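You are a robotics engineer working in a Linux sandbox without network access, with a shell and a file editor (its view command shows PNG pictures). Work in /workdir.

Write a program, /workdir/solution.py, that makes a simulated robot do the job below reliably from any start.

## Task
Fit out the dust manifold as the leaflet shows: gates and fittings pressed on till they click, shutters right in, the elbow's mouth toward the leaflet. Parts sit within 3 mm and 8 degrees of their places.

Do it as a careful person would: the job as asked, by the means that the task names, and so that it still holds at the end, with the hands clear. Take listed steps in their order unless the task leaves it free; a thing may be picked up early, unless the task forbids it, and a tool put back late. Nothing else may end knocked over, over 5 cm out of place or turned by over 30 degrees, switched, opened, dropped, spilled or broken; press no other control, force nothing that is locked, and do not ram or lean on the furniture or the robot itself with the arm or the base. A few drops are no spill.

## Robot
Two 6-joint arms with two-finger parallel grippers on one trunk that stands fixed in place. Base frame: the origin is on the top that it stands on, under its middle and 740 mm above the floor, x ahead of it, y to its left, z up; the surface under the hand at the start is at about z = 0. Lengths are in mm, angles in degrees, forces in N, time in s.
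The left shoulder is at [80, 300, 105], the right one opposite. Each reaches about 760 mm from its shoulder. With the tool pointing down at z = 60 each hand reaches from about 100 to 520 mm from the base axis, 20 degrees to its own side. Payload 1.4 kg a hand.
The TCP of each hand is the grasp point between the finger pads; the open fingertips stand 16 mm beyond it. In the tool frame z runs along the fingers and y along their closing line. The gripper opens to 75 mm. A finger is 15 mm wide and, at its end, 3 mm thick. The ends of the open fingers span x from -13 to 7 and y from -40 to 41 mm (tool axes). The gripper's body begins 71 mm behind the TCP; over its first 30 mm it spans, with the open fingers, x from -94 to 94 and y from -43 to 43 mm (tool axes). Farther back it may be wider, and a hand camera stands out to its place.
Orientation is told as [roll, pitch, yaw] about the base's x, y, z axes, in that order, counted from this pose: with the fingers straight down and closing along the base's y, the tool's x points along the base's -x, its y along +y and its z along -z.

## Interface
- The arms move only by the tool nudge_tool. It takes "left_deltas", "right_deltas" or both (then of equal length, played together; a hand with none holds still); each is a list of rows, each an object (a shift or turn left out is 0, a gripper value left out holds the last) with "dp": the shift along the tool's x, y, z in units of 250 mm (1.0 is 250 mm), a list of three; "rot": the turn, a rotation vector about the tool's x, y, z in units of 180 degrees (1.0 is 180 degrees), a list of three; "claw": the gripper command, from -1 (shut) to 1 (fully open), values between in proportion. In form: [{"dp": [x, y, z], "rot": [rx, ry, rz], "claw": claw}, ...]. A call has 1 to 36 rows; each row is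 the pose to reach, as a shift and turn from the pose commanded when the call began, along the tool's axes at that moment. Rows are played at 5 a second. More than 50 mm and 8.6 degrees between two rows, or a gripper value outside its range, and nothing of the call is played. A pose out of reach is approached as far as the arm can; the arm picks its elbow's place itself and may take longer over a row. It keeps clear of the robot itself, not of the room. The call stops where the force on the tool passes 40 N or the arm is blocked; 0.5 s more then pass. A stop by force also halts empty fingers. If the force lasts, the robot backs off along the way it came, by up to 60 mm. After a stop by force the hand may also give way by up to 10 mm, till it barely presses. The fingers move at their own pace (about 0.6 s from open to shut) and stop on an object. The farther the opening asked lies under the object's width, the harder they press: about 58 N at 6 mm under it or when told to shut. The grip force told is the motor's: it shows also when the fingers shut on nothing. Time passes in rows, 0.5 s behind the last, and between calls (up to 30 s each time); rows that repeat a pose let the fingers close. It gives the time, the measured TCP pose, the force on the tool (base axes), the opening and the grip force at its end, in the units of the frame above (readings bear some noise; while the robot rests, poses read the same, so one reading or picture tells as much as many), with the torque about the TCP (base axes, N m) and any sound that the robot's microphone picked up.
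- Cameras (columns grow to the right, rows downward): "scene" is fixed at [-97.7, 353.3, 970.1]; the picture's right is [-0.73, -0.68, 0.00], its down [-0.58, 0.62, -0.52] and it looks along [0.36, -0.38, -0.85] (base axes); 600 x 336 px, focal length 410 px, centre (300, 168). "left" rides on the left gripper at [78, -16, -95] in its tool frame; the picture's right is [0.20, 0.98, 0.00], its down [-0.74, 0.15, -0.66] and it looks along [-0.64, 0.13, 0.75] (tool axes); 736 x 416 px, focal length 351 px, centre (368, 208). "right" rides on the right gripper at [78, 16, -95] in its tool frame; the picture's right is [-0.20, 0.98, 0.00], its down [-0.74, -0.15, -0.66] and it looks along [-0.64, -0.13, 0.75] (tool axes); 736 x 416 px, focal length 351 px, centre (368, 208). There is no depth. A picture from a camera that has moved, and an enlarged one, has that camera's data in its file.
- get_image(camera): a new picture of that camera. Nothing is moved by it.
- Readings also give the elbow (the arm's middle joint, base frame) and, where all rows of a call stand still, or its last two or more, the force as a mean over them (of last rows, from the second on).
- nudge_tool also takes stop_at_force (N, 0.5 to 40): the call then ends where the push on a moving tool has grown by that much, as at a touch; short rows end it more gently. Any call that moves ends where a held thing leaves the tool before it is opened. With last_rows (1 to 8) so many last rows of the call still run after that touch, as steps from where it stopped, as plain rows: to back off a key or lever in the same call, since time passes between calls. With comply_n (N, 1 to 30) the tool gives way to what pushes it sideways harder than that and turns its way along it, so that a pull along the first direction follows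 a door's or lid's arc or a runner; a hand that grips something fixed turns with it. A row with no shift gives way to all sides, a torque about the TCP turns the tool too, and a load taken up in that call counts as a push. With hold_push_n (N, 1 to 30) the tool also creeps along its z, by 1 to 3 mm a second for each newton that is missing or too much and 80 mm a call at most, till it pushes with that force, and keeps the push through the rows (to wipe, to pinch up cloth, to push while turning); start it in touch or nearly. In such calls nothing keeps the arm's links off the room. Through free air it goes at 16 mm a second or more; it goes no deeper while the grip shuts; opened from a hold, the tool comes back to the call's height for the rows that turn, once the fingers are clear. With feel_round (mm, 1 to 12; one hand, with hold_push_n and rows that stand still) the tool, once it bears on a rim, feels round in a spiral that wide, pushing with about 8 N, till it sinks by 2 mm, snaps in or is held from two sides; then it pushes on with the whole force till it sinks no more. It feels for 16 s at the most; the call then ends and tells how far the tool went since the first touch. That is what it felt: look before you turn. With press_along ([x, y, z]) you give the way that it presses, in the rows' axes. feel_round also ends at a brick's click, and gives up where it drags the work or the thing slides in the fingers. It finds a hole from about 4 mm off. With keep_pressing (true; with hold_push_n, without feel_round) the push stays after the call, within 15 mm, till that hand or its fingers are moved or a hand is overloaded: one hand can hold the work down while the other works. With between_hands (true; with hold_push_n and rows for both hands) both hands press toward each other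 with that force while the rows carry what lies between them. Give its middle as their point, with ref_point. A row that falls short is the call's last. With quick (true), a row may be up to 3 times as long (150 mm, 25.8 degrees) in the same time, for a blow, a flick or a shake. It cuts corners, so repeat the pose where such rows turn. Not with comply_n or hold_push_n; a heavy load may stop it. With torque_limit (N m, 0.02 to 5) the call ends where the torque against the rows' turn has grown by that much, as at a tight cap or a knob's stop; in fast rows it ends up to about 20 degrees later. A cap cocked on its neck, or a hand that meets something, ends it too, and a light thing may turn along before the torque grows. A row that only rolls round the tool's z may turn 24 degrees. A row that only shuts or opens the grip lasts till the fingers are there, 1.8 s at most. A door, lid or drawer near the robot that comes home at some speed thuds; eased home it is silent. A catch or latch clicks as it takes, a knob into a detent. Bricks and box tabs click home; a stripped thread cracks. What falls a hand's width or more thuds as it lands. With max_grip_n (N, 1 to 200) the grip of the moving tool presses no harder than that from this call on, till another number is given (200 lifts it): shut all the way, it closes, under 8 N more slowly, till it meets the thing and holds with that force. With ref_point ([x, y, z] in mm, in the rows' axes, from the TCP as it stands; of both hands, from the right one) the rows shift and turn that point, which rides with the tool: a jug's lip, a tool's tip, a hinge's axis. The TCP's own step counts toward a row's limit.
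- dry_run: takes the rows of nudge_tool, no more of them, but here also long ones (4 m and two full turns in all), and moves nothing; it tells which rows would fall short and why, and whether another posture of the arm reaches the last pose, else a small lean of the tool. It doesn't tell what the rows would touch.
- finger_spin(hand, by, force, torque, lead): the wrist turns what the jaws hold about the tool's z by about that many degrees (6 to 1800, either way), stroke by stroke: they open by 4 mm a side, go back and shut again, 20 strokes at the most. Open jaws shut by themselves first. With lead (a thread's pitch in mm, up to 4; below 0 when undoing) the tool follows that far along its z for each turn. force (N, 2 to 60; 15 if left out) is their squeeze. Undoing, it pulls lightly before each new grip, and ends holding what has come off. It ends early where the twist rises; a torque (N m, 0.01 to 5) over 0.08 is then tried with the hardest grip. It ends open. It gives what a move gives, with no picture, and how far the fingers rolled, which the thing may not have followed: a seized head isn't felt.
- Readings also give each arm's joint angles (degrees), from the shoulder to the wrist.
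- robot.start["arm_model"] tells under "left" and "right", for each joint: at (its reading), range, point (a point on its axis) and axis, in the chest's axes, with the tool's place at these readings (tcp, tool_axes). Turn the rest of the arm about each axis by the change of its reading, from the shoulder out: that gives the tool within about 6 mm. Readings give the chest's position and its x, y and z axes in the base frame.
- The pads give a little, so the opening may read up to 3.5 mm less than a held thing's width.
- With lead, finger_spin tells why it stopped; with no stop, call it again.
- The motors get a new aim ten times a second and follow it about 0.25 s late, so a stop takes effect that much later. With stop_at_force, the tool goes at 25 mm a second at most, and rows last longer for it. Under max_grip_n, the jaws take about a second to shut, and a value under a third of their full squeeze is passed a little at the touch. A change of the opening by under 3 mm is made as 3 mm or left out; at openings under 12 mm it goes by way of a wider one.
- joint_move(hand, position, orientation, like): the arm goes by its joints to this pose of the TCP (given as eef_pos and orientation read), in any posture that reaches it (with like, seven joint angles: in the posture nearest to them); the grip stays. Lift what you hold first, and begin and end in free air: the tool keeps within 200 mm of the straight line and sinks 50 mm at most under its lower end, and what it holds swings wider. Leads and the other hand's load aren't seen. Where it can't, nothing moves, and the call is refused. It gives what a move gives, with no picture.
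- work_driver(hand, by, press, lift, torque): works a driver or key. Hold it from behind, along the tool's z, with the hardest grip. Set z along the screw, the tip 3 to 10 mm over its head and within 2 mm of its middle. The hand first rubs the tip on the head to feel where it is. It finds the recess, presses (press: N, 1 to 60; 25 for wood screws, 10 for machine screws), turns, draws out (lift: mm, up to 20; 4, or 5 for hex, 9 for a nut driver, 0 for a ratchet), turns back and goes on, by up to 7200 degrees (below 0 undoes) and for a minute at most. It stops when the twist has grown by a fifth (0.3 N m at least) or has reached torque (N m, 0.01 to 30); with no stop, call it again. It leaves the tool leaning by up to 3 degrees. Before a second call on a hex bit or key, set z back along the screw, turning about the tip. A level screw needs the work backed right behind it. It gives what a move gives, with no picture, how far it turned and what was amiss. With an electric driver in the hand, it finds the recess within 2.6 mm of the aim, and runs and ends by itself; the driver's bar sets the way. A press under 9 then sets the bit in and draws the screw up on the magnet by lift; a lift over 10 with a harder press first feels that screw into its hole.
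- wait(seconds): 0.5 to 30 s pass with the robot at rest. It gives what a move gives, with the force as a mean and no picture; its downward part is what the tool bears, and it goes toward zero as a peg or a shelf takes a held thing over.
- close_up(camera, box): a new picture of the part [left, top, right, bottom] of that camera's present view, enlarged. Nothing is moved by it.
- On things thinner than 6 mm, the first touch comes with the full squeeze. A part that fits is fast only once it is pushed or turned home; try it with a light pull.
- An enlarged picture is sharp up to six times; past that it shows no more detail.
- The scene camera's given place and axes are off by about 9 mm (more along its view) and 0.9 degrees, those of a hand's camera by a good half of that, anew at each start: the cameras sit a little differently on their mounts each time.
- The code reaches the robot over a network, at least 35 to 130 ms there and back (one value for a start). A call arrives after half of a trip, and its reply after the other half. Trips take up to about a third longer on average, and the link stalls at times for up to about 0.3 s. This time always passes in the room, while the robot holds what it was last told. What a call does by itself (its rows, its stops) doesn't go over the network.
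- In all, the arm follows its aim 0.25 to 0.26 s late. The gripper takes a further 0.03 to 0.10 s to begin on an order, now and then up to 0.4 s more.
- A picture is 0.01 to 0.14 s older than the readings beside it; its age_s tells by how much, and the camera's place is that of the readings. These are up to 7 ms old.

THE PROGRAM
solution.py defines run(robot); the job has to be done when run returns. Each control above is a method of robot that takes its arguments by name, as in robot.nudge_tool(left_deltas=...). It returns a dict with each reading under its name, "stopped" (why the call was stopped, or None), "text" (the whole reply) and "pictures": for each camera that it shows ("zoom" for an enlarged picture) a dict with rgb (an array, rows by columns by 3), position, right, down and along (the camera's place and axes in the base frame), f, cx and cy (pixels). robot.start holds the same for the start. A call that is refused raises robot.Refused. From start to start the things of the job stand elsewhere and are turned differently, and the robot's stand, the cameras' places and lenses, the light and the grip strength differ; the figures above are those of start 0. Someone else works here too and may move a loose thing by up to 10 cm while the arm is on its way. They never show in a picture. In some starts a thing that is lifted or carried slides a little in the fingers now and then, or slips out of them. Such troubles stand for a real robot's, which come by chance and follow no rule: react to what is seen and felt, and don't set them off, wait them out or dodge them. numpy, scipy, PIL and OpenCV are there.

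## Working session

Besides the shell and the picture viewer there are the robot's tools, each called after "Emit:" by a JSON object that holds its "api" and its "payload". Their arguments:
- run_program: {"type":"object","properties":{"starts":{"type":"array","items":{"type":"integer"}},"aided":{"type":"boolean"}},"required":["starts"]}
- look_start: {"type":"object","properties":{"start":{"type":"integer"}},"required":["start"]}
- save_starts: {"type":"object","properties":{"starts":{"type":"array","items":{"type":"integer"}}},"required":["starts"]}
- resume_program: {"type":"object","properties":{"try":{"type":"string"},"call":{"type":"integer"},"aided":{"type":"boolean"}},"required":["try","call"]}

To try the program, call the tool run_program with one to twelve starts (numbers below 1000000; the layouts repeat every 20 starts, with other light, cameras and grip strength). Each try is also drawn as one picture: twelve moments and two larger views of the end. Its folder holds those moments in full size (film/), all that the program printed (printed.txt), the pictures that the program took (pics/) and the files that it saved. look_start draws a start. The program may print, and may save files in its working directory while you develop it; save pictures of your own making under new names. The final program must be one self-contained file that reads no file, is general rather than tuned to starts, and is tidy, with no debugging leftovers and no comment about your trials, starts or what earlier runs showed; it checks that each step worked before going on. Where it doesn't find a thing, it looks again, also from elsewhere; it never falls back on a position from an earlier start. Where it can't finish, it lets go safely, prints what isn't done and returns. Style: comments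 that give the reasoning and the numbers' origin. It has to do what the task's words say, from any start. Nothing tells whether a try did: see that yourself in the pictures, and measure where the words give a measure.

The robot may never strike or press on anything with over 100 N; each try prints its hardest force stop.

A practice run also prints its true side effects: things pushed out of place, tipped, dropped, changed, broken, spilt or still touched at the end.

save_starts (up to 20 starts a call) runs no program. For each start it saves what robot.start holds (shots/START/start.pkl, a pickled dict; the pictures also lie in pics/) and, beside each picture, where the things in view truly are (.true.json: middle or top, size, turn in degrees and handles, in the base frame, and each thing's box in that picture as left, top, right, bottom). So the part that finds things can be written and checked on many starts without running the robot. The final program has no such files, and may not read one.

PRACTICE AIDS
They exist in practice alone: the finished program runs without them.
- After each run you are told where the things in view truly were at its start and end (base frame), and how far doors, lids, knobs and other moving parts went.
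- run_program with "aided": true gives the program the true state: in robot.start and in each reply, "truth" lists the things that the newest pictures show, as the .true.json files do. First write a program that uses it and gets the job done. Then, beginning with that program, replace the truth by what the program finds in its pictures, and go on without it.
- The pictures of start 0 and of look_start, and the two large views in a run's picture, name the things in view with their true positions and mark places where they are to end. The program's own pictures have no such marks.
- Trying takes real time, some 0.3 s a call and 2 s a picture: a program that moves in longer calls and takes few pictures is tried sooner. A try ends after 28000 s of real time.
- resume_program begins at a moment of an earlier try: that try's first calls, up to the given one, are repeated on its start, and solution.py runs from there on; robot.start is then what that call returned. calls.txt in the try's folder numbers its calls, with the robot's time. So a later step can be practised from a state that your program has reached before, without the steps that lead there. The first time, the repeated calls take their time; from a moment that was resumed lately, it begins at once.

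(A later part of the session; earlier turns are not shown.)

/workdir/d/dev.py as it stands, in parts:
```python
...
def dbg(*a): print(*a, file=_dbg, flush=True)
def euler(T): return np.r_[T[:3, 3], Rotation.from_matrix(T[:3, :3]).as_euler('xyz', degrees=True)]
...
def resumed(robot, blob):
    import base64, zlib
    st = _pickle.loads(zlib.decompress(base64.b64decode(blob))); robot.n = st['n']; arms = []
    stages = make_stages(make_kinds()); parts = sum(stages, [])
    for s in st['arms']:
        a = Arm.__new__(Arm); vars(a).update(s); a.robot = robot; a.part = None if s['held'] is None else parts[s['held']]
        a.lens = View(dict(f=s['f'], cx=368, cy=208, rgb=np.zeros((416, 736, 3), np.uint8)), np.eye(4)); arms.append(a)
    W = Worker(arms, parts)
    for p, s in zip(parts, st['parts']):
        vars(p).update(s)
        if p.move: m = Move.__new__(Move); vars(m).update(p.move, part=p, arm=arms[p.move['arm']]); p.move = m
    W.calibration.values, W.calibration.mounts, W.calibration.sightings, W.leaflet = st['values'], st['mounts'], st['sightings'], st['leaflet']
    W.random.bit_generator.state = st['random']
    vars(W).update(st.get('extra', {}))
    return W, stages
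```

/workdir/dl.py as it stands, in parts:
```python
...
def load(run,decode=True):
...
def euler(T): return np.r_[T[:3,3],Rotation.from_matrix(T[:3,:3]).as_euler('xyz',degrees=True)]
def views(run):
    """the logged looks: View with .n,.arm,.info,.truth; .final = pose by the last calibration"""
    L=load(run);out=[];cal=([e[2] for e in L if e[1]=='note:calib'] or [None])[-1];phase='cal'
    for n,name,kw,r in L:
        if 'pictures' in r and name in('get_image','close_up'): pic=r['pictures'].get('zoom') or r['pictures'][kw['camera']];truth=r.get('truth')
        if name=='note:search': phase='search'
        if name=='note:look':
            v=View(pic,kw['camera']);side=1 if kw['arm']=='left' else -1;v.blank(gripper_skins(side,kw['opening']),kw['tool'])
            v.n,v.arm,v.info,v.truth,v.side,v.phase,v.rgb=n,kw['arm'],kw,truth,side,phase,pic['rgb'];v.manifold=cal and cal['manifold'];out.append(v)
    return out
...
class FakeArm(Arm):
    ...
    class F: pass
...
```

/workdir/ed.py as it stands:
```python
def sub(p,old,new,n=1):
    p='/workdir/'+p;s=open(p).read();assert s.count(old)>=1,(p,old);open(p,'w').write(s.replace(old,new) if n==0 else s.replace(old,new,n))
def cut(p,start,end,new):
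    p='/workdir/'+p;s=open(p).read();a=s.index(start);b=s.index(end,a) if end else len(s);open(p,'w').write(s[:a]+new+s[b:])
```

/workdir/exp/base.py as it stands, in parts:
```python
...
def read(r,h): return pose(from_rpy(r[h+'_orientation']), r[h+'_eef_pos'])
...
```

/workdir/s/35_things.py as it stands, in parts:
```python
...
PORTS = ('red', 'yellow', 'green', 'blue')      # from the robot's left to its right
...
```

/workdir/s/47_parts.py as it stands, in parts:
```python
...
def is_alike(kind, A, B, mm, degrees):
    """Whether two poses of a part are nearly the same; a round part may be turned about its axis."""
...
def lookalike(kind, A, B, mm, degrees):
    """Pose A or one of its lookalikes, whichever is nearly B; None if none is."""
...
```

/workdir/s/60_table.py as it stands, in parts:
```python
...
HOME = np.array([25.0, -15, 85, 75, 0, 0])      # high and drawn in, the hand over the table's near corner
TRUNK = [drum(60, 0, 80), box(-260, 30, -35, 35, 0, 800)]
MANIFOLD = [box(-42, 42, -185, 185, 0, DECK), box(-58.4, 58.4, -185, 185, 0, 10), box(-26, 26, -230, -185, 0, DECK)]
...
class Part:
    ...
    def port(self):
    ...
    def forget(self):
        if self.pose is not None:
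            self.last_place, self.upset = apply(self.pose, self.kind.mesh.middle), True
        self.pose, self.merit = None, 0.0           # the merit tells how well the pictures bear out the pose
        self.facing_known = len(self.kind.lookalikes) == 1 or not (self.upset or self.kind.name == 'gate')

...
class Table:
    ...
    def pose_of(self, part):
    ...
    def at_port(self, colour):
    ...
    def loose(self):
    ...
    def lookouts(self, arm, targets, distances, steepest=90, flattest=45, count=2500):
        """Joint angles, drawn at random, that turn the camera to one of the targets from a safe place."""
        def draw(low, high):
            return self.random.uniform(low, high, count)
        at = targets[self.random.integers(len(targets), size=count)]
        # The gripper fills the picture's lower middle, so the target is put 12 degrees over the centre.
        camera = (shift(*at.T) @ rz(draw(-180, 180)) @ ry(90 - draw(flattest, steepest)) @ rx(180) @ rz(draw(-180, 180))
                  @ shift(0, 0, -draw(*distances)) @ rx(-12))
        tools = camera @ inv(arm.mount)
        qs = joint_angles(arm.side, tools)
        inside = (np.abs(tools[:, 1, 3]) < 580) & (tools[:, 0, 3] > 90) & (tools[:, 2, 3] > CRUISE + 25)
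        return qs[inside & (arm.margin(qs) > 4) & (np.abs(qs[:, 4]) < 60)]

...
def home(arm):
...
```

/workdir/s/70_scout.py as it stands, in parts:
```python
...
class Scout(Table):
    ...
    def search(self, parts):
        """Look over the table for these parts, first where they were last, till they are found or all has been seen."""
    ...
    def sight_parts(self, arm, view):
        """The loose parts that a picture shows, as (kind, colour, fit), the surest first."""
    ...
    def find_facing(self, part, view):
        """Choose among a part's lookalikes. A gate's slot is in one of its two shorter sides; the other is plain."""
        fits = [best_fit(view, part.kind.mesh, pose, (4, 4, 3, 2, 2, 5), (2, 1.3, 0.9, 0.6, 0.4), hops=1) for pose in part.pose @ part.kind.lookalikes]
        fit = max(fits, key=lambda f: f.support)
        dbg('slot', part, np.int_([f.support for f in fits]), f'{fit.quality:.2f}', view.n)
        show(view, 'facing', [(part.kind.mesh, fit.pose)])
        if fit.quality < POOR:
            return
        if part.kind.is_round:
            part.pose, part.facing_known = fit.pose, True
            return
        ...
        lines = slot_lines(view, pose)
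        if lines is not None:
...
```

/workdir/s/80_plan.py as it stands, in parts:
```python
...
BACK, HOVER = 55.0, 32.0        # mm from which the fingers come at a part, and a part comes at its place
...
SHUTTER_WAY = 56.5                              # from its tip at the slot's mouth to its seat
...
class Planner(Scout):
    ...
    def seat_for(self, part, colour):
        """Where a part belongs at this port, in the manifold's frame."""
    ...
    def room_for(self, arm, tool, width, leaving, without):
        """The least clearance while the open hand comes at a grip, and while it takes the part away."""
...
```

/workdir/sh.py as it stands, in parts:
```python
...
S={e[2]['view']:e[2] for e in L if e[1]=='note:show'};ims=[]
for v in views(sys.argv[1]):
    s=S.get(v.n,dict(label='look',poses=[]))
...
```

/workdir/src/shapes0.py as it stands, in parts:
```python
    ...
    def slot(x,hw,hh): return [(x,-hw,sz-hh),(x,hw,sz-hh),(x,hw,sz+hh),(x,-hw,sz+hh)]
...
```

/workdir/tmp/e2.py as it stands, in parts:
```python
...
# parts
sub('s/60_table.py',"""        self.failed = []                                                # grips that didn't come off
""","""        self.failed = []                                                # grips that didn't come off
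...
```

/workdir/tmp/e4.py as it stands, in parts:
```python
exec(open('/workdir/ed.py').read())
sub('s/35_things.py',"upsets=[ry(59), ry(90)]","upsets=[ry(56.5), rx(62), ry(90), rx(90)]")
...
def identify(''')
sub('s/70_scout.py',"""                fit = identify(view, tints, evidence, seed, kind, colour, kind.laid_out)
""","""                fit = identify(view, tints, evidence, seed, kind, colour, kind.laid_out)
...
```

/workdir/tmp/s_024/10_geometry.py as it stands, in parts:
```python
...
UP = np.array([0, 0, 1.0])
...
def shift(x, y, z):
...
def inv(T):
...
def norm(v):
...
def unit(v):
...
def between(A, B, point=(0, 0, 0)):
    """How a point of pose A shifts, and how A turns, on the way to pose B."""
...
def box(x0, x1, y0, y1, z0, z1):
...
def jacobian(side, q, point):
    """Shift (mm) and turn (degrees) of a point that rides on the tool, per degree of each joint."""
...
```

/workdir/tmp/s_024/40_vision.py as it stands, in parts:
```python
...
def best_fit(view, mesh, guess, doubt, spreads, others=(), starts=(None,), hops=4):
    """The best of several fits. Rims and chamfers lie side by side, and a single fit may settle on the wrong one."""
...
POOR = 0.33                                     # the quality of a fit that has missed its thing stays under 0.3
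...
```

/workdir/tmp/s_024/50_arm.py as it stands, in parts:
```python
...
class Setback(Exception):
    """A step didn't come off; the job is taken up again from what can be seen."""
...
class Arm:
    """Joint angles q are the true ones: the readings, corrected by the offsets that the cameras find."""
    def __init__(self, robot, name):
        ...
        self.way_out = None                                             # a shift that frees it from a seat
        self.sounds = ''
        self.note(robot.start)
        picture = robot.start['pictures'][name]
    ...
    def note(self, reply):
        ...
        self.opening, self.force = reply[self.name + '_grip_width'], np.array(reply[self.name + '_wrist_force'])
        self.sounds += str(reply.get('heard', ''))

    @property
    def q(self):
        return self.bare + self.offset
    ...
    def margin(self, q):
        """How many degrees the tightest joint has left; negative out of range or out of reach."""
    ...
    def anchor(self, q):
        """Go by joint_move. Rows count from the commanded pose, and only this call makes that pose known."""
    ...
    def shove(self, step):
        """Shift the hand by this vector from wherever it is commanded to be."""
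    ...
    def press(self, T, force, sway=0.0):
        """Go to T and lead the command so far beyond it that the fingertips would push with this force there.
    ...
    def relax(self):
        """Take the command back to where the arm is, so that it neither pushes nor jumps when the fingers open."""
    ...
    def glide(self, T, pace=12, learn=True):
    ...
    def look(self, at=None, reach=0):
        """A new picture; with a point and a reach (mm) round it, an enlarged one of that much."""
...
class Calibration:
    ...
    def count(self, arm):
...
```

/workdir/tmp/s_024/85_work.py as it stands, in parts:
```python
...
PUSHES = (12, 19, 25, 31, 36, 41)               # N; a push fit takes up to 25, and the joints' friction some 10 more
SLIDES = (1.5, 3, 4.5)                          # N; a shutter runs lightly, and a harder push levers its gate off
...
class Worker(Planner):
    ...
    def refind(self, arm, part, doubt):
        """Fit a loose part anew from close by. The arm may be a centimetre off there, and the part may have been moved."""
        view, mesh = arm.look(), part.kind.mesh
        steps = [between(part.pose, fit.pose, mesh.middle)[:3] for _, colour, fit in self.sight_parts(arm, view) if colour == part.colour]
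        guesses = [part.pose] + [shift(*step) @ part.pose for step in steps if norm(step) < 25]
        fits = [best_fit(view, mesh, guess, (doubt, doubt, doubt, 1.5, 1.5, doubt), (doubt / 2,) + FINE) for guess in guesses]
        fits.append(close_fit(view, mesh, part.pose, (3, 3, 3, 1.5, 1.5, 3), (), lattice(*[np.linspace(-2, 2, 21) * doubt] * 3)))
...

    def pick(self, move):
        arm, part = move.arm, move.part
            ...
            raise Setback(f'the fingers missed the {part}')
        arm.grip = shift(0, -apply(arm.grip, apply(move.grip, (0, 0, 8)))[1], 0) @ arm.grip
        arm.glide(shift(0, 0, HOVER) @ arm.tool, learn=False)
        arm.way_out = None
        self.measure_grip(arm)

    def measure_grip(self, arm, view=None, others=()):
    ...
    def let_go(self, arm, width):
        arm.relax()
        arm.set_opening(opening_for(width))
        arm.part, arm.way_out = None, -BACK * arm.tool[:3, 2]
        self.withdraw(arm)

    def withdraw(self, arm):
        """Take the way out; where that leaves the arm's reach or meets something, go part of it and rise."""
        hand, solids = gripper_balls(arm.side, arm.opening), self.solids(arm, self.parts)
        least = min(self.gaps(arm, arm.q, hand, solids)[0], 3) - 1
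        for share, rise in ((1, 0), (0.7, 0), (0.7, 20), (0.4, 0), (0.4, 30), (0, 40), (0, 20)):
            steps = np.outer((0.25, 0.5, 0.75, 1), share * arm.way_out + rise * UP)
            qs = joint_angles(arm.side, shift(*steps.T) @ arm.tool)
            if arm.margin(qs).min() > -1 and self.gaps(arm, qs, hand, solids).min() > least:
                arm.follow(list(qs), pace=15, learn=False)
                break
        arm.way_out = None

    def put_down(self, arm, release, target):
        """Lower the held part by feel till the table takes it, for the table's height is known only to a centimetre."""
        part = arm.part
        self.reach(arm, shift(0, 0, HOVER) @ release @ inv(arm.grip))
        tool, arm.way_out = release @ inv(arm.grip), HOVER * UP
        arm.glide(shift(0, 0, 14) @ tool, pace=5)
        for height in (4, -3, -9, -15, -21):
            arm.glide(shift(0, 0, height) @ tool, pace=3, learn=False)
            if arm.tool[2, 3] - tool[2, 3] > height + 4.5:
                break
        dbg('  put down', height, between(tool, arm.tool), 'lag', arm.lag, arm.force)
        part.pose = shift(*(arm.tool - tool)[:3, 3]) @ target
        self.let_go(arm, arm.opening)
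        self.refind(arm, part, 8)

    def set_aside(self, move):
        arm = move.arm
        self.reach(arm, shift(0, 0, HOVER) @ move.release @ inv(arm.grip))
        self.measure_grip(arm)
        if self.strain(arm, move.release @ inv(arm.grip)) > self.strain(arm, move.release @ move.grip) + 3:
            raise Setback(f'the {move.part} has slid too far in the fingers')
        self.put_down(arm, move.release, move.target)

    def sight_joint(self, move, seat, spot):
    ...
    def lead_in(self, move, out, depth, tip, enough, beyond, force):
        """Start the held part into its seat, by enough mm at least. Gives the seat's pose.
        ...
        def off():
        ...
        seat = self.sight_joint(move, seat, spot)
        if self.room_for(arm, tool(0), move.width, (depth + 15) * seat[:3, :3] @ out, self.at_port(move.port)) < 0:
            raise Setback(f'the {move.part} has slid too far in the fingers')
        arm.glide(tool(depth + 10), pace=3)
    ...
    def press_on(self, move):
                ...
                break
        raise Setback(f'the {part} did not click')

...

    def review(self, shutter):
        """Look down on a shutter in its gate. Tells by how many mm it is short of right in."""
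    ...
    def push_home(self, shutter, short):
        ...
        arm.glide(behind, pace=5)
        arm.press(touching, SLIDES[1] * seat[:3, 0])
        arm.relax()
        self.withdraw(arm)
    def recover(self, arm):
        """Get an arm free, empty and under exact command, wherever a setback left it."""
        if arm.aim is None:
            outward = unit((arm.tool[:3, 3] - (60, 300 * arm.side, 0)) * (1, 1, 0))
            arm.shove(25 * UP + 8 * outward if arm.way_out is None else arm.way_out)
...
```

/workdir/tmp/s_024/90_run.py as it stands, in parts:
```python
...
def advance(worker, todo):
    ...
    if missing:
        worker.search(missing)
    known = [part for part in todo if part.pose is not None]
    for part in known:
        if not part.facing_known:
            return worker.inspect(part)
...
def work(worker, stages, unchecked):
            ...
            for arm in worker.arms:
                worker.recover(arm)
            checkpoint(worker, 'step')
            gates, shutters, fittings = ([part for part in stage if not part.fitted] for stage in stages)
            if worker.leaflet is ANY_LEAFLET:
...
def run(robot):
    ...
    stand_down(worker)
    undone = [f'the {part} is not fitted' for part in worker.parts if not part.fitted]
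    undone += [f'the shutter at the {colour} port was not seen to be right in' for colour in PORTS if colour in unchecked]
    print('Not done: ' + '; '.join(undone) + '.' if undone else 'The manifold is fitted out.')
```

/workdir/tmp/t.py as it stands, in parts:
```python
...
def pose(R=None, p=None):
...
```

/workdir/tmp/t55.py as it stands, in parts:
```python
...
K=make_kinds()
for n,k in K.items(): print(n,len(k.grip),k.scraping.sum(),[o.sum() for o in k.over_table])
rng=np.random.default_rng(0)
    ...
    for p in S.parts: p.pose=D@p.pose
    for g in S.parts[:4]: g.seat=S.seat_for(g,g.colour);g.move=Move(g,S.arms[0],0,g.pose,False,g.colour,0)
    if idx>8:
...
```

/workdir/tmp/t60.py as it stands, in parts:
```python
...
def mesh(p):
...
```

```bash
cd /workdir && export OMP_NUM_THREADS=1 OPENBLAS_NUM_THREADS=1; cat > tmp/e5.py <<'E'
exec(open('/workdir/ed.py').read())
W='s/85_work.py'
sub('s/70_scout.py',"""        fits = [best_fit(view, part.kind.mesh, pose, (4, 4, 3, 2, 2, 5), (2, 1.3, 0.9, 0.6, 0.4), hops=1) for pose in part.pose @ part.kind.lookalikes]
""","""        poses = [pose for pose in part.pose @ part.kind.lookalikes if part.upset or pose[2, 2] > 0]
        fits = [best_fit(view, part.kind.mesh, pose, (4, 4, 3, 2, 2, 5), (2, 1.3, 0.9, 0.6, 0.4), hops=1) for pose in poses]
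""")
cut(W,'''        view, mesh = arm.look(), part.kind.mesh
        steps''','        fits = [best_fit(view, mesh, guess','''        view, mesh, guesses = arm.look(), part.kind.mesh, [part.pose]
        for _, colour, fit in self.sight_parts(arm, view):
            step = between(part.pose, fit.pose, mesh.middle)[:3]
            if colour == part.colour and norm(step) < 25:
                turned = lookalike(part.kind, fit.pose, part.pose, 25, 30) is None
                guesses.append(fit.pose if turned else shift(*step) @ part.pose)
''')
sub(W,"""        if fit.quality < POOR:
            part.forget()""","""        if fit.quality < POOR or not is_alike(part.kind, fit.pose, part.pose, 40, 30):
            part.forget()""")
sub(W,"    def pick(self, move):","    def grasp(self, move):")
sub(W,"""@ arm.grip
        arm.glide(shift(0, 0, HOVER) @ arm.tool, learn=False)
""","""@ arm.grip

    def lift(self, arm):
        arm.glide(shift(0, 0, HOVER) @ arm.tool, learn=False)
""")
sub(W,"""        self.put_down(arm, move.release, move.target)
""","""        turned_over = move.part.pose[2, :3] @ move.target[2, :3] < 0.9
        self.put_down(arm, move.release, move.target)
        if turned_over:
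            move.part.doubt_facing()
""")
sub('s/60_table.py',"""        self.facing_known = len(""","""        self.doubt_facing()

    def doubt_facing(self):
        \"\"\"Of parts as they were laid out only a gate needs a close look, for its slot.\"\"\"
        self.facing_known = len(""")
sub(W,"""        if self.room_for(arm, tool(0), move.width, (depth + 15) * seat[:3, :3] @ out, self.at_port(move.port)) < 0:
""","""        # Pads that are over 7 mm beside the line of the push cock the part.
        beside = norm(np.cross(between(move.grip, inv(arm.grip), (0, 0, 8))[:3], out))
        if beside > 7 or self.room_for(arm, tool(0), move.width, (depth + 15) * seat[:3, :3] @ out, self.at_port(move.port)) < 0:
""")
cut(W,"        raise Setback(f'the {part} did not click')","    def review(self",'''        arm.relax()
        if 'snap' not in arm.sounds:
            raise Setback(f'the {part} did not click')

    def press_again(self, arm):
        """Press on a part that has sprung loose in its seat. It may be the one under it that has, so all pushes are made."""
        tool = arm.tool
        for force in PUSHES[:-1]:
            arm.press(shift(0, 0, -4) @ tool, -force * UP)
            dbg('  pressed again', force, between(tool, arm.tool), 'F', arm.force, arm.sounds)

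    def slide(self, arm, tool, way):
        """Push a shutter along its way till the tool is at this pose. Tells by how many mm it stays short.

        The command never runs far ahead, so that the push stays light; where the tip catches, it is swayed free.
        """
        stalls = 0
        for _ in range(14):
            stage = max(0, between(arm.tool, tool)[:3] @ way - (5 if stalls else 16))
            arm.press(shift(*(-stage * way)) @ tool, SLIDES[max(stalls - 1, 0)] * way, sway=1.2 * bool(stalls))
            short = between(arm.tool, tool)[:3] @ way
            dbg('  pushed', round(stage), stalls, between(tool, arm.tool), 'F', arm.force, 'lag', arm.lag, arm.sounds)
            stalls = stalls + 1 if short - stage > 4 else 0
            if short < 4 or stalls > len(SLIDES):
                break
        return short

    def slide_in(self, move):
        """Once it is half in, a shutter stays when it is let go, and can be pushed the rest of its way."""
        seat = self.lead_in(move, np.array([-1.0, 0, 0]), SHUTTER_WAY, (76, 0, 2), enough=8, beyond=9, force=2.5)
        if self.slide(move.arm, seat @ inv(move.arm.grip), seat[:3, 0]) > 35:
            raise Setback('a shutter jams')

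    def carry_out(self, move):
        arm, part = move.arm, move.part
        dbg(f'== {move.part} {move.arm.name} lean {move.part.kind.lean[move.choice % len(move.part.kind.grip)]} width {move.width} to', move.port, euler(move.target), 'from', euler(part.pose))
        self.grasp(move)
        arm.sounds = ''
        if move.port and is_alike(part.kind, part.pose, move.target, 14, 10):
            self.press_again(arm)
        else:
            self.lift(arm)
            if move.port is None:
                return self.set_aside(move)
            self.slide_in(move) if part.kind.name == 'shutter' else self.press_on(move)
        part.move, part.seat = move, self.seat_for(part, move.port)
        self.let_go(arm, move.width)

    def heed_pop(self, arm):
        """A pop tells that something has come off at the port next to the hand. The topmost part there counts as loose again."""
        if arm.heard_pop_at is not None:
            colour = min(PORTS, key=lambda colour: norm((self.manifold @ port(colour))[:3, 3] - arm.heard_pop_at))
            arm.heard_pop_at = None
            for part in [part for part in self.at_port(colour) if part.kind.name != 'shutter'][-1:]:
                print(f'The {part} has come off.')
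                part.pose, part.seat = self.pose_of(part), None

''')
sub(W,"""        arm.press(touching, SLIDES[1] * seat[:3, 0])
""","""        self.slide(arm, touching, seat[:3, 0])
        arm.press(touching, SLIDES[1] * seat[:3, 0])
""")
cut(W,"        if arm.aim is None:\n            outward","        part = arm.part\n        if part is not None and arm.opening","""        if arm.aim is not None and arm.way_out is not None:
            arm.relax()
            self.withdraw(arm)
        for attempt in range(6):
            if arm.aim is None:
                # Toward home lies away from the joints' stops, the trunk and the other arm.
                homeward = unit(jacobian(arm.side, arm.q, arm.tool[:3, 3])[:3] @ (home(arm) - arm.q))
                astray = 20 * UP + (15 + 5 * attempt) * homeward + self.random.normal(0, 3 * attempt, 3)
                arm.shove(astray if arm.way_out is None else arm.way_out)
                arm.way_out = None
            if not arm.adrift or arm.anchor(arm.q) or arm.aim is not None:
                break
        else:
            raise Setback(f'the {arm.name} arm is stuck')
""")
sub('s/90_run.py',"""                worker.recover(arm)
            checkpoint""","""                worker.recover(arm)
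                worker.heed_pop(arm)
            checkpoint""")
sub('s/50_arm.py',"        self.sounds = ''\n","        self.sounds, self.heard_pop_at = '', None\n")
sub('s/50_arm.py',"""        self.sounds += str(reply.get('heard', ''))
""","""        self.sounds += str(reply.get('heard', ''))
        if 'pop' in str(reply.get('heard')):
            self.heard_pop_at = self.tool[:3, 3]
""")
sub('s/60_table.py',"""        return qs[inside & (arm.margin(qs) > 4) & (np.abs(qs[:, 4]) < 60)]""","""        # The robot halts an arm that nears the other's shoulder, or is nearly stretched or folded.
        apart = norm(tools[:, :2, 3] - (60, -300 * arm.side)) > 260
        return qs[inside & apart & (arm.margin(qs) > 4) & (np.abs(qs[:, 4]) < 60) & (np.abs(qs[:, 2] - 88) < 50)]""")
sub('s/60_table.py',"box(-260, 30, -35, 35, 0, 800)]","box(-260, 30, -35, 35, 0, 800), box(-260, 30, -60, 60, 150, 800)]")
sub('s/90_run.py',"""        worker.search(missing)
""","""        worker.search(missing)
        for part in missing:
            part.upset |= part.pose is None
""")
sub('s/90_run.py',"""    undone = [f'the {part} is not fitted' for part in worker.parts if not part.fitted]
""","""    loose = [str(part) for part in worker.parts if not part.fitted]
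    undone = [f'{loose.count(name)} {name} not fitted' for name in dict.fromkeys(loose)]
""")
sub('d/dev.py',"a = Arm.__new__(Arm); vars(a).update(s);","a = Arm.__new__(Arm); a.heard_pop_at = None; vars(a).update(s);")
E
python3 tmp/e5.py; sed -n '/def recover/,$p' s/85_work.py; cat tmp/t55.py | sed 's/k.over_table/k.can_take/; s/g.pose,False/g.pose,g.pose/g' > tmp/t55b.py; mv tmp/t55b.py tmp/t55.py; python3 tmp/t55.py | sed 's/np.float64//g' | cut -c1-150
```

```text
    def recover(self, arm):
        """Get an arm free, empty and under exact command, wherever a setback left it."""
        if arm.aim is not None and arm.way_out is not None:
            arm.relax()
            self.withdraw(arm)
        for attempt in range(6):
            if arm.aim is None:
                # Toward home lies away from the joints' stops, the trunk and the other arm.
                homeward = unit(jacobian(arm.side, arm.q, arm.tool[:3, 3])[:3] @ (home(arm) - arm.q))
                astray = 20 * UP + (15 + 5 * attempt) * homeward + self.random.normal(0, 3 * attempt, 3)
                arm.shove(astray if arm.way_out is None else arm.way_out)
                arm.way_out = None
            if not arm.adrift or arm.anchor(arm.q) or arm.aim is not None:
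                break
        else:
            raise Setback(f'the {arm.name} arm is stuck')
        part = arm.part
        if part is not None and arm.opening < EMPTY:
            part.pose, arm.part = arm.tool @ arm.grip, None
            part.forget()
        elif part is not None:
            place = self.parking_place(arm)
            self.put_down(arm, place, place)


gate 410 0 [np.int64(556), np.int64(150), np.int64(128), np.int64(62), np.int64(60), np.int64(140), np.int64(62), np.int64(128), np.int64(60), np.int6
shutter 114 10 [np.int64(100), np.int64(88)]
cap 376 0 [np.int64(480), np.int64(102), np.int64(80)]
cuff 496 0 [np.int64(728), np.int64(98), np.int64(104)]
reducer 444 0 [np.int64(488), np.int64(220)]
elbow 109 0 [np.int64(42), np.int64(84), np.int64(84)]
019_start10 [ 104.42 -220.65   27.81] ('right', (46.0), np.int64(-22), (7.4), array([ 39.,   7., 133.,  61.,   5., -10.])) 0.2
019_start10 [  85.01 -230.26   22.61] None 0.2
019_start10 [  95.88 -226.25   27.12] ('right', (46.0), np.int64(-22), (8.0), array([ 39.,   5., 136.,  61.,   6., -11.])) 0.2
019_start10 [  79.3  -229.61   23.46] ('right', (46.0), np.int64(-22), (9.3), array([ 39.,   1., 140.,  60.,   7., -14.])) 0.2
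019_start10 [ 102.07 -208.91   27.85] ('right', (46.0), np.int64(-10), (7.5), array([ 44.,  -5., 139.,  55.,   4., -16.])) 0.2
019_start10 [  82.3  -237.9    23.06] None 0.2
019_start10 [  88.33 -228.48   26.39] ('right', (46.0), np.int64(-22), (8.8), array([ 40.,   3., 137.,  61.,   6., -12.])) 0.2
019_start10 [ 114.51 -201.75   31.08] ('left', (25.6), np.int64(45), (5.5), array([-73.,  46.,  68.,  54., -44., -71.])) 0.3
019_start10 [  98.09 -224.46   28.83] ('right', (46.0), np.int64(-22), (7.7), array([ 40.,   6., 135.,  61.,   5., -10.])) 0.3
019_start10 [  98.09 -219.44   24.58] ('right', (46.0), np.int64(-22), (7.5), array([ 39.,   6., 135.,  61.,   6., -13.])) 0.2
019_start10 [ 110.46 -210.5    27.22] ('right', (46.0), np.int64(-10), (7.4), array([ 42.,  -4., 138.,  55.,   4., -14.])) 0.2
019_start10 [ 105.02 -218.59   28.57] ('right', (46.0), np.int64(-22), (7.5), array([ 40.,   8., 133.,  61.,   5., -10.])) 0.2
019_start16 [ 673.21 -558.29  113.24] ('right', np.int64(53), np.int64(142), (8.2), array([-25.,  63.,  43.,  25.,  -0., -28.])) 0.5
019_start16 [ 621.58 -614.17  108.24] ('right', np.int64(53), np.int64(142), (6.5), array([-32.,  55.,  58.,  18.,   1., -27.])) 0.5
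019_start16 [ 602.98 -640.28  106.65] ('right', np.int64(53), np.int64(142), (6.5), array([-35.,  54.,  59.,  17.,   2., -26.])) 0.5
019_start16 [ 632.74 -627.53  108.02] ('right', np.int64(53), np.int64(142), (7.4), array([-33.,  61.,  47.,  23.,   1., -27.])) 0.4
019_start16 [ 635.3  -583.75  109.39] ('right', np.int64(53), np.int64(142), (6.6), array([-29.,  54.,  59.,  17.,  -0., -29.])) 0.4
019_start16 [ 648.41 -590.7   109.71] ('right', np.int64(53), np.int64(142), (7.0), array([-29.,  59.,  50.,  21.,  -0., -29.])) 0.4
019_start16 [ 684.78 -559.62  113.37] None 0.4
019_start16 [ 670.88 -574.5   112.31] ('right', np.int64(53), np.int64(142), (9.6), array([-27.,  65.,  39.,  27.,   0., -28.])) 0.6
019_start16 [ 651.68 -598.69  108.96] ('right', np.int64(53), np.int64(142), (7.6), array([-29.,  61.,  46.,  24.,  -0., -29.])) 0.6
019_start16 [ 635.5  -610.41  109.43] ('right', np.int64(53), np.int64(142), (6.9), array([-31.,  58.,  51.,  21.,   1., -27.])) 0.5
019_start16 [ 675.16 -562.33  112.46] ('right', np.int64(53), np.int64(142), (9.0), array([-25.,  64.,  40.,  26.,  -1., -29.])) 0.5
019_start16 [ 656.4  -586.    111.41] ('right', np.int64(53), np.int64(142), (7.6), array([-28.,  61.,  46.,  23.,   1., -28.])) 0.6
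```

```bash
cd /workdir && export OMP_NUM_THREADS=1 OPENBLAS_NUM_THREADS=1; grep -n "checkpoint\|SETBACK\|^==" runs/024_start59/debug.txt | sed -n 8,22p | cut -c1-140; python3 - <<'E'
exec(open('/workdir/ed.py').read())
sub('d/dev.py',"        vars(p).update(s)\n","        vars(p).update(s)\n        if 'upset' not in s: p.upset = p.last_place is not None\n")
E
python3 res.py 024_start59 190 4 full
```

```text
45:[124] checkpoint step
46:== red gate left lean 37 width 40 to None [ 241.91 -105.24    0.      0.      0.    -71.81]
52:[140] SETBACK the left arm was stopped: stopped in row 5 (left hand): the held thing left the tool; the commanded pose is now the measure
53:[141] checkpoint step
55:[148] checkpoint step
56:== yellow gate right lean 45 width 40 to None [347.76 207.06   0.     0.     0.    46.07]
66:[167] SETBACK the fingers missed the yellow gate
67:[167] checkpoint step
69:[174] checkpoint step
70:== yellow gate right lean 45 width 56 to None [328.45 144.34   0.     0.     0.    27.7 ]
79:[188] SETBACK the right arm was stopped: stopped in row 5 (right hand): the held thing left the tool; the commanded pose is now the measu
80:[191] checkpoint step
83:== red gate right lean 30 width 56 to None [338.4  133.25   0.     0.     0.    31.17]
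94:[287] checkpoint step
95:== red gate left lean 22 width 56 to red [478.9  178.95  57.2    0.     0.    -0.49]
  2220  15507 130464 solution.py
resume 024_start59 at 174 step
```

```bash
cd /workdir && export OMP_NUM_THREADS=1 OPENBLAS_NUM_THREADS=1; sed -n 52,82p runs/024_start59/debug.txt | cut -c1-170; python3 tmp/tr.py 024_start59 138-195 'gate$' 'y>-150' | cut -c1-250; sed -i 's/^def views(run):/def views(run,want=None):/; s/    L=load(run);out=\[\];cal=(\[e\[2\]/    L=load(run,False);out=[];cal=([e[2]/; s/^        if name==.note:look.:$/        if name=="note:look" and (want is None or n in want):\n            pic=dict(pic,rgb=cv2.imdecode(np.frombuffer(pic["rgb"],np.uint8),1))/' dl.py; sed -i 's/for v in views(sys.argv\[1\]):/for v in views(sys.argv[1],want):/' sh.py; python3 sh.py 024_start59 149-195
```

```text
[140] SETBACK the left arm was stopped: stopped in row 5 (left hand): the held thing left the tool; the commanded pose is now the measured one
[141] checkpoint step
slot red gate [np.float64(0.69), np.float64(0.44)] 0.3847381528491205 148
[148] checkpoint step
== yellow gate right lean 45 width 40 to None [347.76 207.06   0.     0.     0.    46.07]
  [154] big lag [-0.39  0.72  3.15 -2.09  1.59 -1.74] at [44.37 30.29 83.26 36.12 37.69 41.66]
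[155] refind yellow gate [-1.56  4.86  1.59  0.5   0.19  0.18] 0.59 0.51 283 [78, 78, 78]
[157] refind yellow gate [-0.79 -0.27  0.67 -0.36 -0.4  -0.4 ] 0.64 0.49 315 [86, 86]
   run [ -5.47  -6.52 -13.09  -1.43   1.08  -0.4 ] lag [ 0.5   0.76  1.45 -2.66 -0.36 -1.71]
  [160] big lag [-0.8  -2.35  3.59 -0.32  1.82 -0.27] at [48.18 32.03 82.7  31.28 36.3  39.11]
   run [ -8.02  -7.4  -14.82  -1.77   1.55  -0.34] lag [ 0.64  0.65  1.66 -2.95 -0.28 -2.12]
  [162] big lag [-0.52 -2.91  4.01 -0.26  2.01 -0.26] at [48.24 31.99 82.7  31.13 36.3  38.93]
   run [ -6.76  -9.17 -17.58  -2.25   1.57  -0.  ] lag [ 0.59  0.96  1.27 -2.61 -0.21 -1.84]
  width 0.0 40 grip off [-18.75  -9.23  -5.2    1.31  -2.02  -1.31]
[167] SETBACK the fingers missed the yellow gate
[167] checkpoint step
slot yellow gate [np.float64(0.59), np.float64(0.4)] 0.3086936383779495 174
[174] checkpoint step
== yellow gate right lean 45 width 56 to None [328.45 144.34   0.     0.     0.    27.7 ]
[178] refind yellow gate [ 0.97 -0.52  0.74 -0.56 -0.16 -0.32] 0.63 0.47 320 [83, 34, 83]
[180] refind yellow gate [-1.29 -0.05  0.52  0.23  0.18 -0.04] 0.65 0.50 306 [87, 87]
  [181] big lag [ 0.53 -2.28  3.26 -2.72  1.85 -1.76] at [49.32 33.58 85.53 24.45 36.54 37.06]
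   run [ -3.49  -7.12 -11.23  -1.36   1.37  -0.04] lag [ 0.32  1.26  0.94 -2.3   0.27 -1.66]
   run [-5.   -4.49 -7.95 -0.92  0.85 -0.08] lag [ 0.45  1.07  1.31 -2.68 -0.04 -1.88]
  [185] big lag [-0.12 -2.42  3.72 -0.92  1.85 -0.71] at [48.05 33.67 85.53 27.46 36.54 39.21]
   run [-5.7  -4.88 -8.94 -1.13  0.81  0.07] lag [ 0.56  1.01  1.37 -2.77 -0.12 -1.85]
  width 55.9 56 grip off [-9.16 -6.44 -3.22  0.72 -1.01 -0.63]
[188] SETBACK the right arm was stopped: stopped in row 5 (right hand): the held thing left the tool; the commanded pose is now the measured one
[191] checkpoint step
  [247] big lag [ 0.46  2.83 -4.57  2.43 -1.44  0.34] at [ 10.34  40.93  28.63  83.73 -30.96 100.26]
  [248] big lag [-0.28  2.7  -4.31  2.29 -1.37  0.16] at [  9.13  40.93  28.63  83.73 -30.96 100.26]
138 red bla [377   1 121] y136 t8 [ 92 150]; yellow  [342 149  25] y8 t0 [ 0 49]; blue bl [470 -85  82] y-90 t0 [ 57 106] F [0.2, 0.2, -1.3] w 38.0 
139 red bla [233 -99 117] y-162 t8 [ 89 145]; yellow  [342 149  25] y8 t0 [ 0 49]; blue bl [470 -85  82] y-90 t0 [ 57 106] F [0.2, -2.6, 0.0] w 38.0 
140 yellow  [342 149  25] y8 t0 [ 0 49]; blue bl [470 -85  82] y-90 t0 [ 57 106] F [-0.9, 2.6, -1.3] w 0.0 
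187 yellow  [350 151  25] y6 t0 [ 0 50]; blue bl [470 -85  82] y-90 t0 [ 57 106] F [-0.3, -1.8, -0.6] w 55.9 
188 yellow  [387 170  30] y13 t52 [-10  70]; blue bl [470 -85  82] y-90 t0 [ 57 106] F [1.1, 0.0, -1.4] w 29.7 
189 yellow  [391 175  29] y2 t62 [-8 65]; blue bl [470 -85  82] y-90 t0 [ 57 106] F [1.0, 0.9, -0.2] w 0.0 
8
```

View /workdir/tmp/m.png

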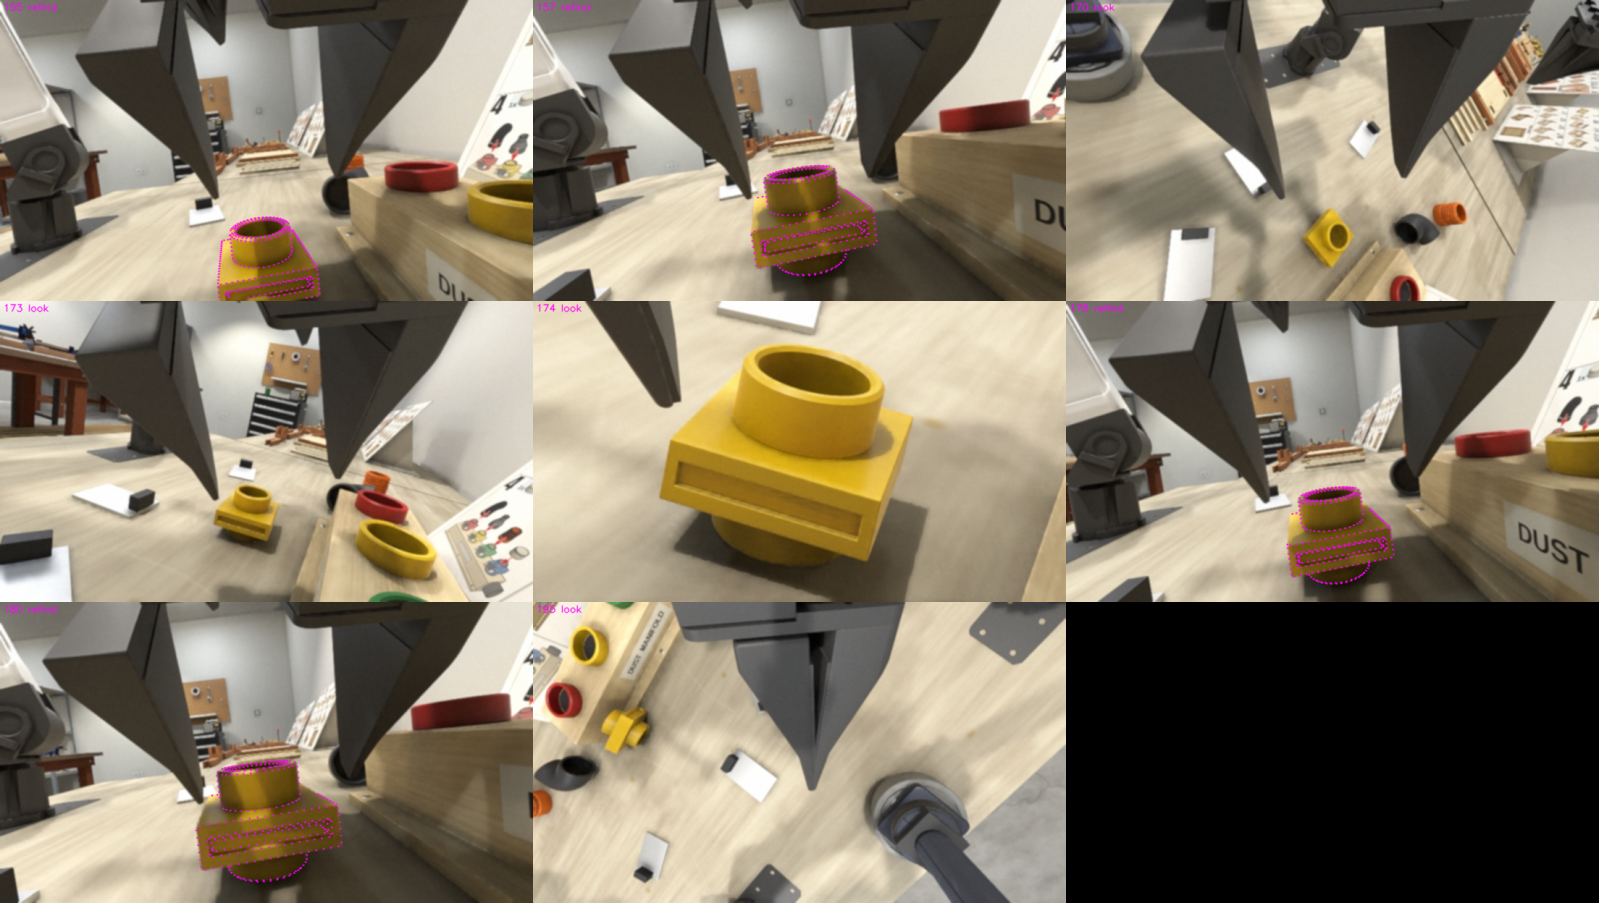

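```bash
cd /workdir && export OMP_NUM_THREADS=1 OPENBLAS_NUM_THREADS=1; cat > tmp/t77.py <<'E'
exec(open('/workdir/dl.py').read())
a,b=map(int,sys.argv[3].split('-'));F={}
for n,name,kw,r in load(sys.argv[1],False):
    if name=='nudge_tool': F[n]=r[sys.argv[2]+'_wrist_force'],r[sys.argv[2]+'_ft_torque']
    if name=='note:play' and kw['arm']==sys.argv[2] and a<=n<=b: print(n,kw['rows'],'q',kw['bare'].round(0),'d',(kw['bare']-kw['q0']).round(1),'lag',kw['lag'].round(1),*F[n])
E
python3 tmp/t77.py 024_start59 right 100-187
```

```text
100 9 q [ 73.  47.  60.  53. -20. -46.] d [-1.   1.4 -1.  -1.   0.7  1. ] lag [-0.4  1.5 -1.3 -0.9  0.7  0.7] [-0.9, -2.9, -1.0] [-0.04, -0.01, 0.0]
101 3 q [ 73.  46.  60.  54. -20. -47.] d [ 0.6 -1.5  0.1  1.3 -0.6 -1.1] lag [ 0.4 -1.8  1.   0.7 -1.1 -0.6] [1.5, 3.2, -0.4] [0.04, 0.01, 0.02]
102 9 q [ 73.  48.  60.  53. -20. -46.] d [-0.3  1.7 -0.5 -1.5  0.5  1.2] lag [-0.5  1.2 -0.7 -1.1  0.8  0.6] [-0.6, -3.7, -0.1] [0.0, -0.02, 0.0]
103 5 q [ 73.  48.  60.  52. -20. -46.] d [-0.   0.1 -0.  -0.5  0.   0.1] lag [-0.5  1.1 -0.7 -0.6  0.8  0.5] [-1.0, -2.4, 0.4] [-0.03, -0.03, 0.01]
104 5 q [ 73.  48.  53.  59. -19. -46.] d [-0.2 -0.  -6.4  6.7  0.3  0.1] lag [-0.3  1.3 -2.3  1.3  0.5  0.4] [-0.7, -4.3, -2.1] [0.01, -0.04, 0.01]
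106 6 q [ 73.  38.  52.  59. -19. -46.] d [-0.4 -9.1 -0.6  0.2  0.2  0.2] lag [-0.1 -0.4 -1.7  1.1  0.3  0.2] [-0.5, 1.0, -0.7] [0.06, -0.03, -0.05]
107 16 q [ 29.  27.  73.  53. -12. -27.] d [-44.  -11.4  20.8  -5.8   7.2  19.1] lag [ 0.3 -2.2  1.2 -1.3  0.3  0.1] [1.7, 2.0, 0.4] [-0.03, 0.0, -0.01]
108 3 q [ 29.  27.  74.  53. -12. -27.] d [ 0.3 -0.3  0.3 -0.2 -0.  -0.5] lag [ 1.  -2.   1.  -1.1 -1.2 -0.8] [2.4, 0.8, 0.1] [-0.01, 0.06, 0.06]
110 5 q [ 29.  30.  69.  59. -10. -27.] d [-0.2  2.9 -4.9  5.9  1.9 -0.3] lag [-0.4  1.2 -1.6  0.8  0.8 -0.5] [-1.9, -1.6, -1.3] [-0.05, 0.02, 0.03]
111 3 q [ 29.  30.  66.  61. -11. -26.] d [ 0.1  0.8 -2.4  2.  -0.6  1. ] lag [ 0.6  1.1 -1.2  0.4 -1.   0.7] [-2.0, -1.6, -1.2] [0.06, -0.05, -0.01]
112 9 q [ 29.  30.  69.  58. -10. -26.] d [-0.2 -0.3  2.9 -3.3  1.2  0.3] lag [-0.3 -2.   0.7 -1.   0.4  0.4] [2.0, 2.6, 0.7] [-0.03, 0.0, -0.06]
113 3 q [ 29.  30.  67.  61. -11. -28.] d [ 0.3  0.2 -2.6  3.2 -1.4 -2.2] lag [ 0.5  1.1 -1.2  0.6 -0.9 -0.7] [-2.4, -0.7, -1.7] [0.04, 0.01, 0.01]
114 9 q [ 29.  30.  69.  58. -11. -27.] d [-0.  -0.1  2.5 -2.8  0.3  0.8] lag [-0.5 -2.4  1.4 -1.4  1.   0.8] [2.5, 1.9, 0.2] [-0.05, 0.0, 0.02]
115 3 q [ 29.  30.  67.  60. -11. -28.] d [-0.  -0.1 -1.7  2.  -0.  -0.6] lag [ 0.5  1.2 -1.6  1.1 -1.  -0.7] [-1.9, -1.7, -2.7] [0.05, -0.02, -0.01]
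116 9 q [ 29.  30.  70.  58. -10. -28.] d [-0.  -0.6  2.9 -2.5  0.3 -0.3] lag [-0.5 -2.1  0.9 -1.2  1.1 -0.4] [2.4, 2.0, -0.4] [-0.07, 0.03, 0.0]
118 3 q [ 29.  30.  69.  59. -11. -26.] d [-0.   0.5 -1.6  1.4 -0.3  2.5] lag [ 0.5  1.2 -1.6  0.9 -1.   0.5] [-3.3, -2.1, -1.5] [0.05, 0.01, 0.0]
119 16 q [ 29.  29.  75.  53. -10. -27.] d [-0.1 -1.   6.4 -6.3  0.8 -1.4] lag [-0.4 -1.7  0.5 -0.8  0.8 -0.5] [2.7, 1.6, 0.5] [-0.08, 0.01, 0.01]
120 9 q [ 29.  29.  75.  53. -10. -27.] d [ 0.2  0.4 -0.3  0.1 -0.4  0.5] lag [0.2 4.6 1.4 4.7 0.5 0.5] [-0.7, -0.9, 10.3] [0.02, -0.03, -0.02]
121 14 q [ 29.  30.  75.  53. -10. -27.] d [-0.1  0.1  0.4  0.   0.1 -0.2] lag [-0.5  6.7  5.1  7.   2.8 -0.8] [0.2, 1.8, 22.9] [-0.74, 0.0, -0.12]
122 10 q [ 29.  30.  75.  53. -10. -27.] d [ 0.   0.2 -0.4 -0.1  0.  -0.2] lag [-0.  -0.2  0.3  0.1 -0.   0.2] [-1.0, -0.7, 1.0] [-0.18, 0.05, -0.02]
123 5 q [ 29.  30.  75.  53. -10. -27.] d [ 0. -0.  0. -0. -0. -0.] lag [-0.  -0.2  0.3  0.1  0.   0.2] [-0.9, 0.6, 0.1] [0.03, 0.01, -0.02]
124 6 q [ 30.  25.  70.  62. -10. -29.] d [ 1.2 -4.8 -4.6  9.  -0.3 -1.5] lag [ 0.6 -1.8 -1.3  1.2 -1.  -0.8] [0.3, -0.1, -1.5] [0.02, 0.0, 0.02]
125 18 q [-25. -16.  85.  75.   3.  -0.] d [-54.9 -40.9  15.   13.3  13.2  28.3] lag [-0.7 -0.5  1.   1.   0.7  0.8] [0.7, 0.3, 1.4] [-0.05, -0.03, -0.03]
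126 3 q [-25. -16.  85.  75.   3.  -0.] d [-0.2  0.2  0.3  0.1 -0.1  0.3] lag [-0.5  0.6  0.7  0.9 -0.9  0.5] [0.3, 0.3, 0.4] [0.0, -0.04, -0.02]
151 5 q [-25. -16.  86.  75.   3.   0.] d [-0.3  0.1  0.4  0.1  0.   0.1] lag [-0.3  0.5  0.3  0.8 -0.9  0.4] [0.6, -0.5, 0.8] [0.0, 0.04, 0.0]
153 27 q [45. 29. 80. 38. 35. 44.] d [ 70.8  45.1  -5.8 -37.   32.8  43.5] lag [-0.   0.9  1.  -2.1  2.1 -0.2] [-2.0, -2.3, -0.5] [-0.06, 0.0, -0.05]
154 3 q [45. 30. 80. 38. 36. 44.] d [-0.5  0.2 -0.1 -0.   0.6  0.1] lag [-0.4  0.7  3.2 -2.1  1.6 -1.7] [-0.6, -0.2, 1.1] [-0.04, -0.03, -0.04]
156 13 q [48. 35. 80. 33. 34. 40.] d [ 3.1  5.3  0.2 -5.4 -1.5 -3.6] lag [ 0.5  0.8  1.5 -2.6  0.2 -1.5] [-1.5, -2.0, -0.5] [0.0, 0.04, 0.03]
158 3 q [49. 35. 80. 32. 34. 39.] d [ 1.   0.  -0.1 -1.  -0.1 -0.9] lag [ 0.3 -2.6  2.5 -2.8  1.8 -1.7] [1.0, 1.0, -0.4] [0.0, -0.01, -0.02]
159 9 q [49. 36. 78. 30. 34. 38.] d [ 0.5  1.5 -2.2 -1.5 -0.  -0.9] lag [ 0.5  0.8  1.5 -2.7 -0.4 -1.7] [-1.7, -2.7, -0.2] [0.0, 0.06, 0.04]
160 3 q [49. 35. 79. 32. 34. 39.] d [-0.2 -1.9  1.1  1.1  0.   1.2] lag [-0.8 -2.4  3.6 -0.3  1.8 -0.3] [2.2, 2.6, -0.5] [0.01, -0.01, -0.05]
161 9 q [49. 36. 78. 30. 34. 38.] d [ 0.1  1.9 -1.3 -1.4 -0.1 -1.1] lag [ 0.6  0.6  1.7 -3.  -0.3 -2.1] [-1.5, -2.0, -1.0] [0.01, 0.02, 0.02]
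162 3 q [49. 35. 78. 31. 34. 39.] d [-0.3 -1.3  0.9  1.2 -0.1  0.9] lag [-0.5 -2.9  4.  -0.3  2.  -0.3] [1.7, 1.8, 0.0] [0.03, 0.01, -0.04]
163 9 q [49. 36. 78. 29. 34. 38.] d [ 0.5  0.9 -0.5 -1.9  0.1 -1.6] lag [ 0.6  1.   1.3 -2.6 -0.2 -1.8] [-1.9, -2.2, -0.7] [-0.03, 0.0, 0.07]
164 5 q [50. 36. 78. 29. 34. 37.] d [ 0.  -0.  -0.  -0.4 -0.1 -0.1] lag [ 0.6  1.   1.3 -2.2 -0.1 -1.7] [-2.3, -2.5, -0.1] [-0.03, 0.03, 0.03]
165 4 q [49. 36. 77. 29. 34. 38.] d [-0.   0.1 -0.9  0.3 -0.   0.4] lag [ 0.  -0.1  0.9 -0.3  0.  -0.3] [-1.6, -1.2, 0.0] [0.05, 0.03, 0.01]
166 5 q [49. 36. 77. 29. 34. 38.] d [-0.   0.  -0.1  0.   0.   0.1] lag [ 0.  -0.1  1.  -0.3  0.  -0.4] [-0.4, -1.5, -0.5] [0.04, 0.04, 0.0]
167 6 q [46. 28. 78. 36. 36. 42.] d [-3.4 -7.5  1.1  6.6  1.8  4.3] lag [-0.6 -2.1  2.9  0.1  1.7 -0.4] [1.7, 2.0, 1.3] [0.01, -0.05, 0.01]
168 16 q [ 81.   8.  77.  72. -31.  73.] d [ 35.  -20.   -1.2  36.2 -67.3  31.1] lag [-0.2 -1.1 -1.   2.2  0.4  0. ] [-0.1, 0.7, 0.3] [0.05, 0.05, -0.01]
169 3 q [ 81.   9.  77.  73. -32.  72.] d [-0.3  0.5 -0.1  0.6 -0.2 -1.2] lag [-1.   0.8 -1.   1.6  2.  -1.1] [-0.1, -1.9, -0.3] [0.04, -0.02, 0.01]
171 12 q [36. 21. 86. 49. 34. 80.] d [-44.4  11.7   9.  -24.1  65.4   8.3] lag [-0.6  0.9  3.  -1.3  2.2  0.4] [-0.5, -0.5, 0.9] [-0.03, 0.0, -0.03]
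172 3 q [36. 21. 86. 49. 34. 81.] d [-0.1  0.2  0.   0.8  0.3  0.1] lag [-0.6  0.7  2.9  0.7  1.9  0.3] [-0.4, 0.9, 0.7] [0.01, -0.06, -0.02]
175 5 q [36. 21. 86. 50. 34. 81.] d [-0.   0.   0.1  0.3  0.1 -0. ] lag [-0.6  0.7  2.9  0.4  1.8  0.3] [-0.4, 0.8, 0.4] [0.03, -0.04, 0.01]
176 7 q [46. 26. 84. 32. 36. 42.] d [ 10.1   5.4  -2.1 -17.9   1.9 -38.5] lag [-0.1  1.1  0.6 -1.9  1.9 -1.8] [-1.6, -1.8, -0.4] [-0.05, -0.01, -0.01]
177 4 q [45. 30. 84. 33. 36. 42.] d [-1.   4.   0.6  0.9  0.  -0.1] lag [-0.3  1.1  2.4 -0.   1.9 -1.7] [1.0, -0.4, 0.9] [-0.02, -0.07, -0.02]
179 12 q [49. 36. 81. 28. 34. 39.] d [ 3.1  5.9 -3.6 -4.7 -1.6 -3. ] lag [ 0.5  0.9  1.4 -2.7  0.  -1.7] [-1.5, -2.4, 0.1] [-0.02, 0.05, 0.06]
181 3 q [49. 36. 82. 27. 35. 39.] d [ 0.1 -0.1  1.3 -0.6  0.1  0. ] lag [ 0.5 -2.3  3.3 -2.7  1.8 -1.8] [1.9, 2.2, -0.5] [-0.04, -0.05, -0.01]
182 9 q [50. 37. 82. 26. 34. 38.] d [ 1.1  1.4 -0.5 -1.8 -0.6 -1.1] lag [ 0.3  1.3  0.9 -2.3  0.3 -1.7] [-1.4, -2.9, -0.7] [-0.01, 0.02, 0.03]
183 3 q [49. 36. 82. 28. 34. 40.] d [-0.9 -1.7  0.8  2.   0.2  1.7] lag [-0.6 -2.   3.  -0.   2.2 -0.2] [1.9, 1.4, -0.6] [-0.02, -0.03, -0.01]
184 9 q [49. 38. 81. 26. 34. 38.] d [ 0.5  2.2 -1.2 -1.3  0.1 -1.4] lag [ 0.4  1.1  1.3 -2.7 -0.  -1.9] [-2.1, -2.4, 0.4] [0.0, -0.03, 0.03]
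185 3 q [48. 36. 82. 28. 35. 40.] d [-1.1 -1.7  0.4  2.2  0.3  1.8] lag [-0.1 -2.4  3.7 -0.9  1.9 -0.7] [0.9, 3.0, -1.0] [-0.02, -0.01, -0.04]
186 9 q [49. 38. 81. 26. 34. 38.] d [ 1.   1.7 -0.4 -2.3 -0.2 -2. ] lag [ 0.6  1.   1.4 -2.8 -0.1 -1.9] [-1.2, -3.0, -0.2] [0.0, 0.03, 0.01]
187 5 q [49. 38. 81. 26. 34. 38.] d [ 0.1 -0.   0.  -0.6 -0.3 -0.3] lag [ 0.5  1.   1.3 -2.2  0.2 -1.6] [-0.3, -1.8, -0.6] [-0.02, 0.02, -0.02]
```

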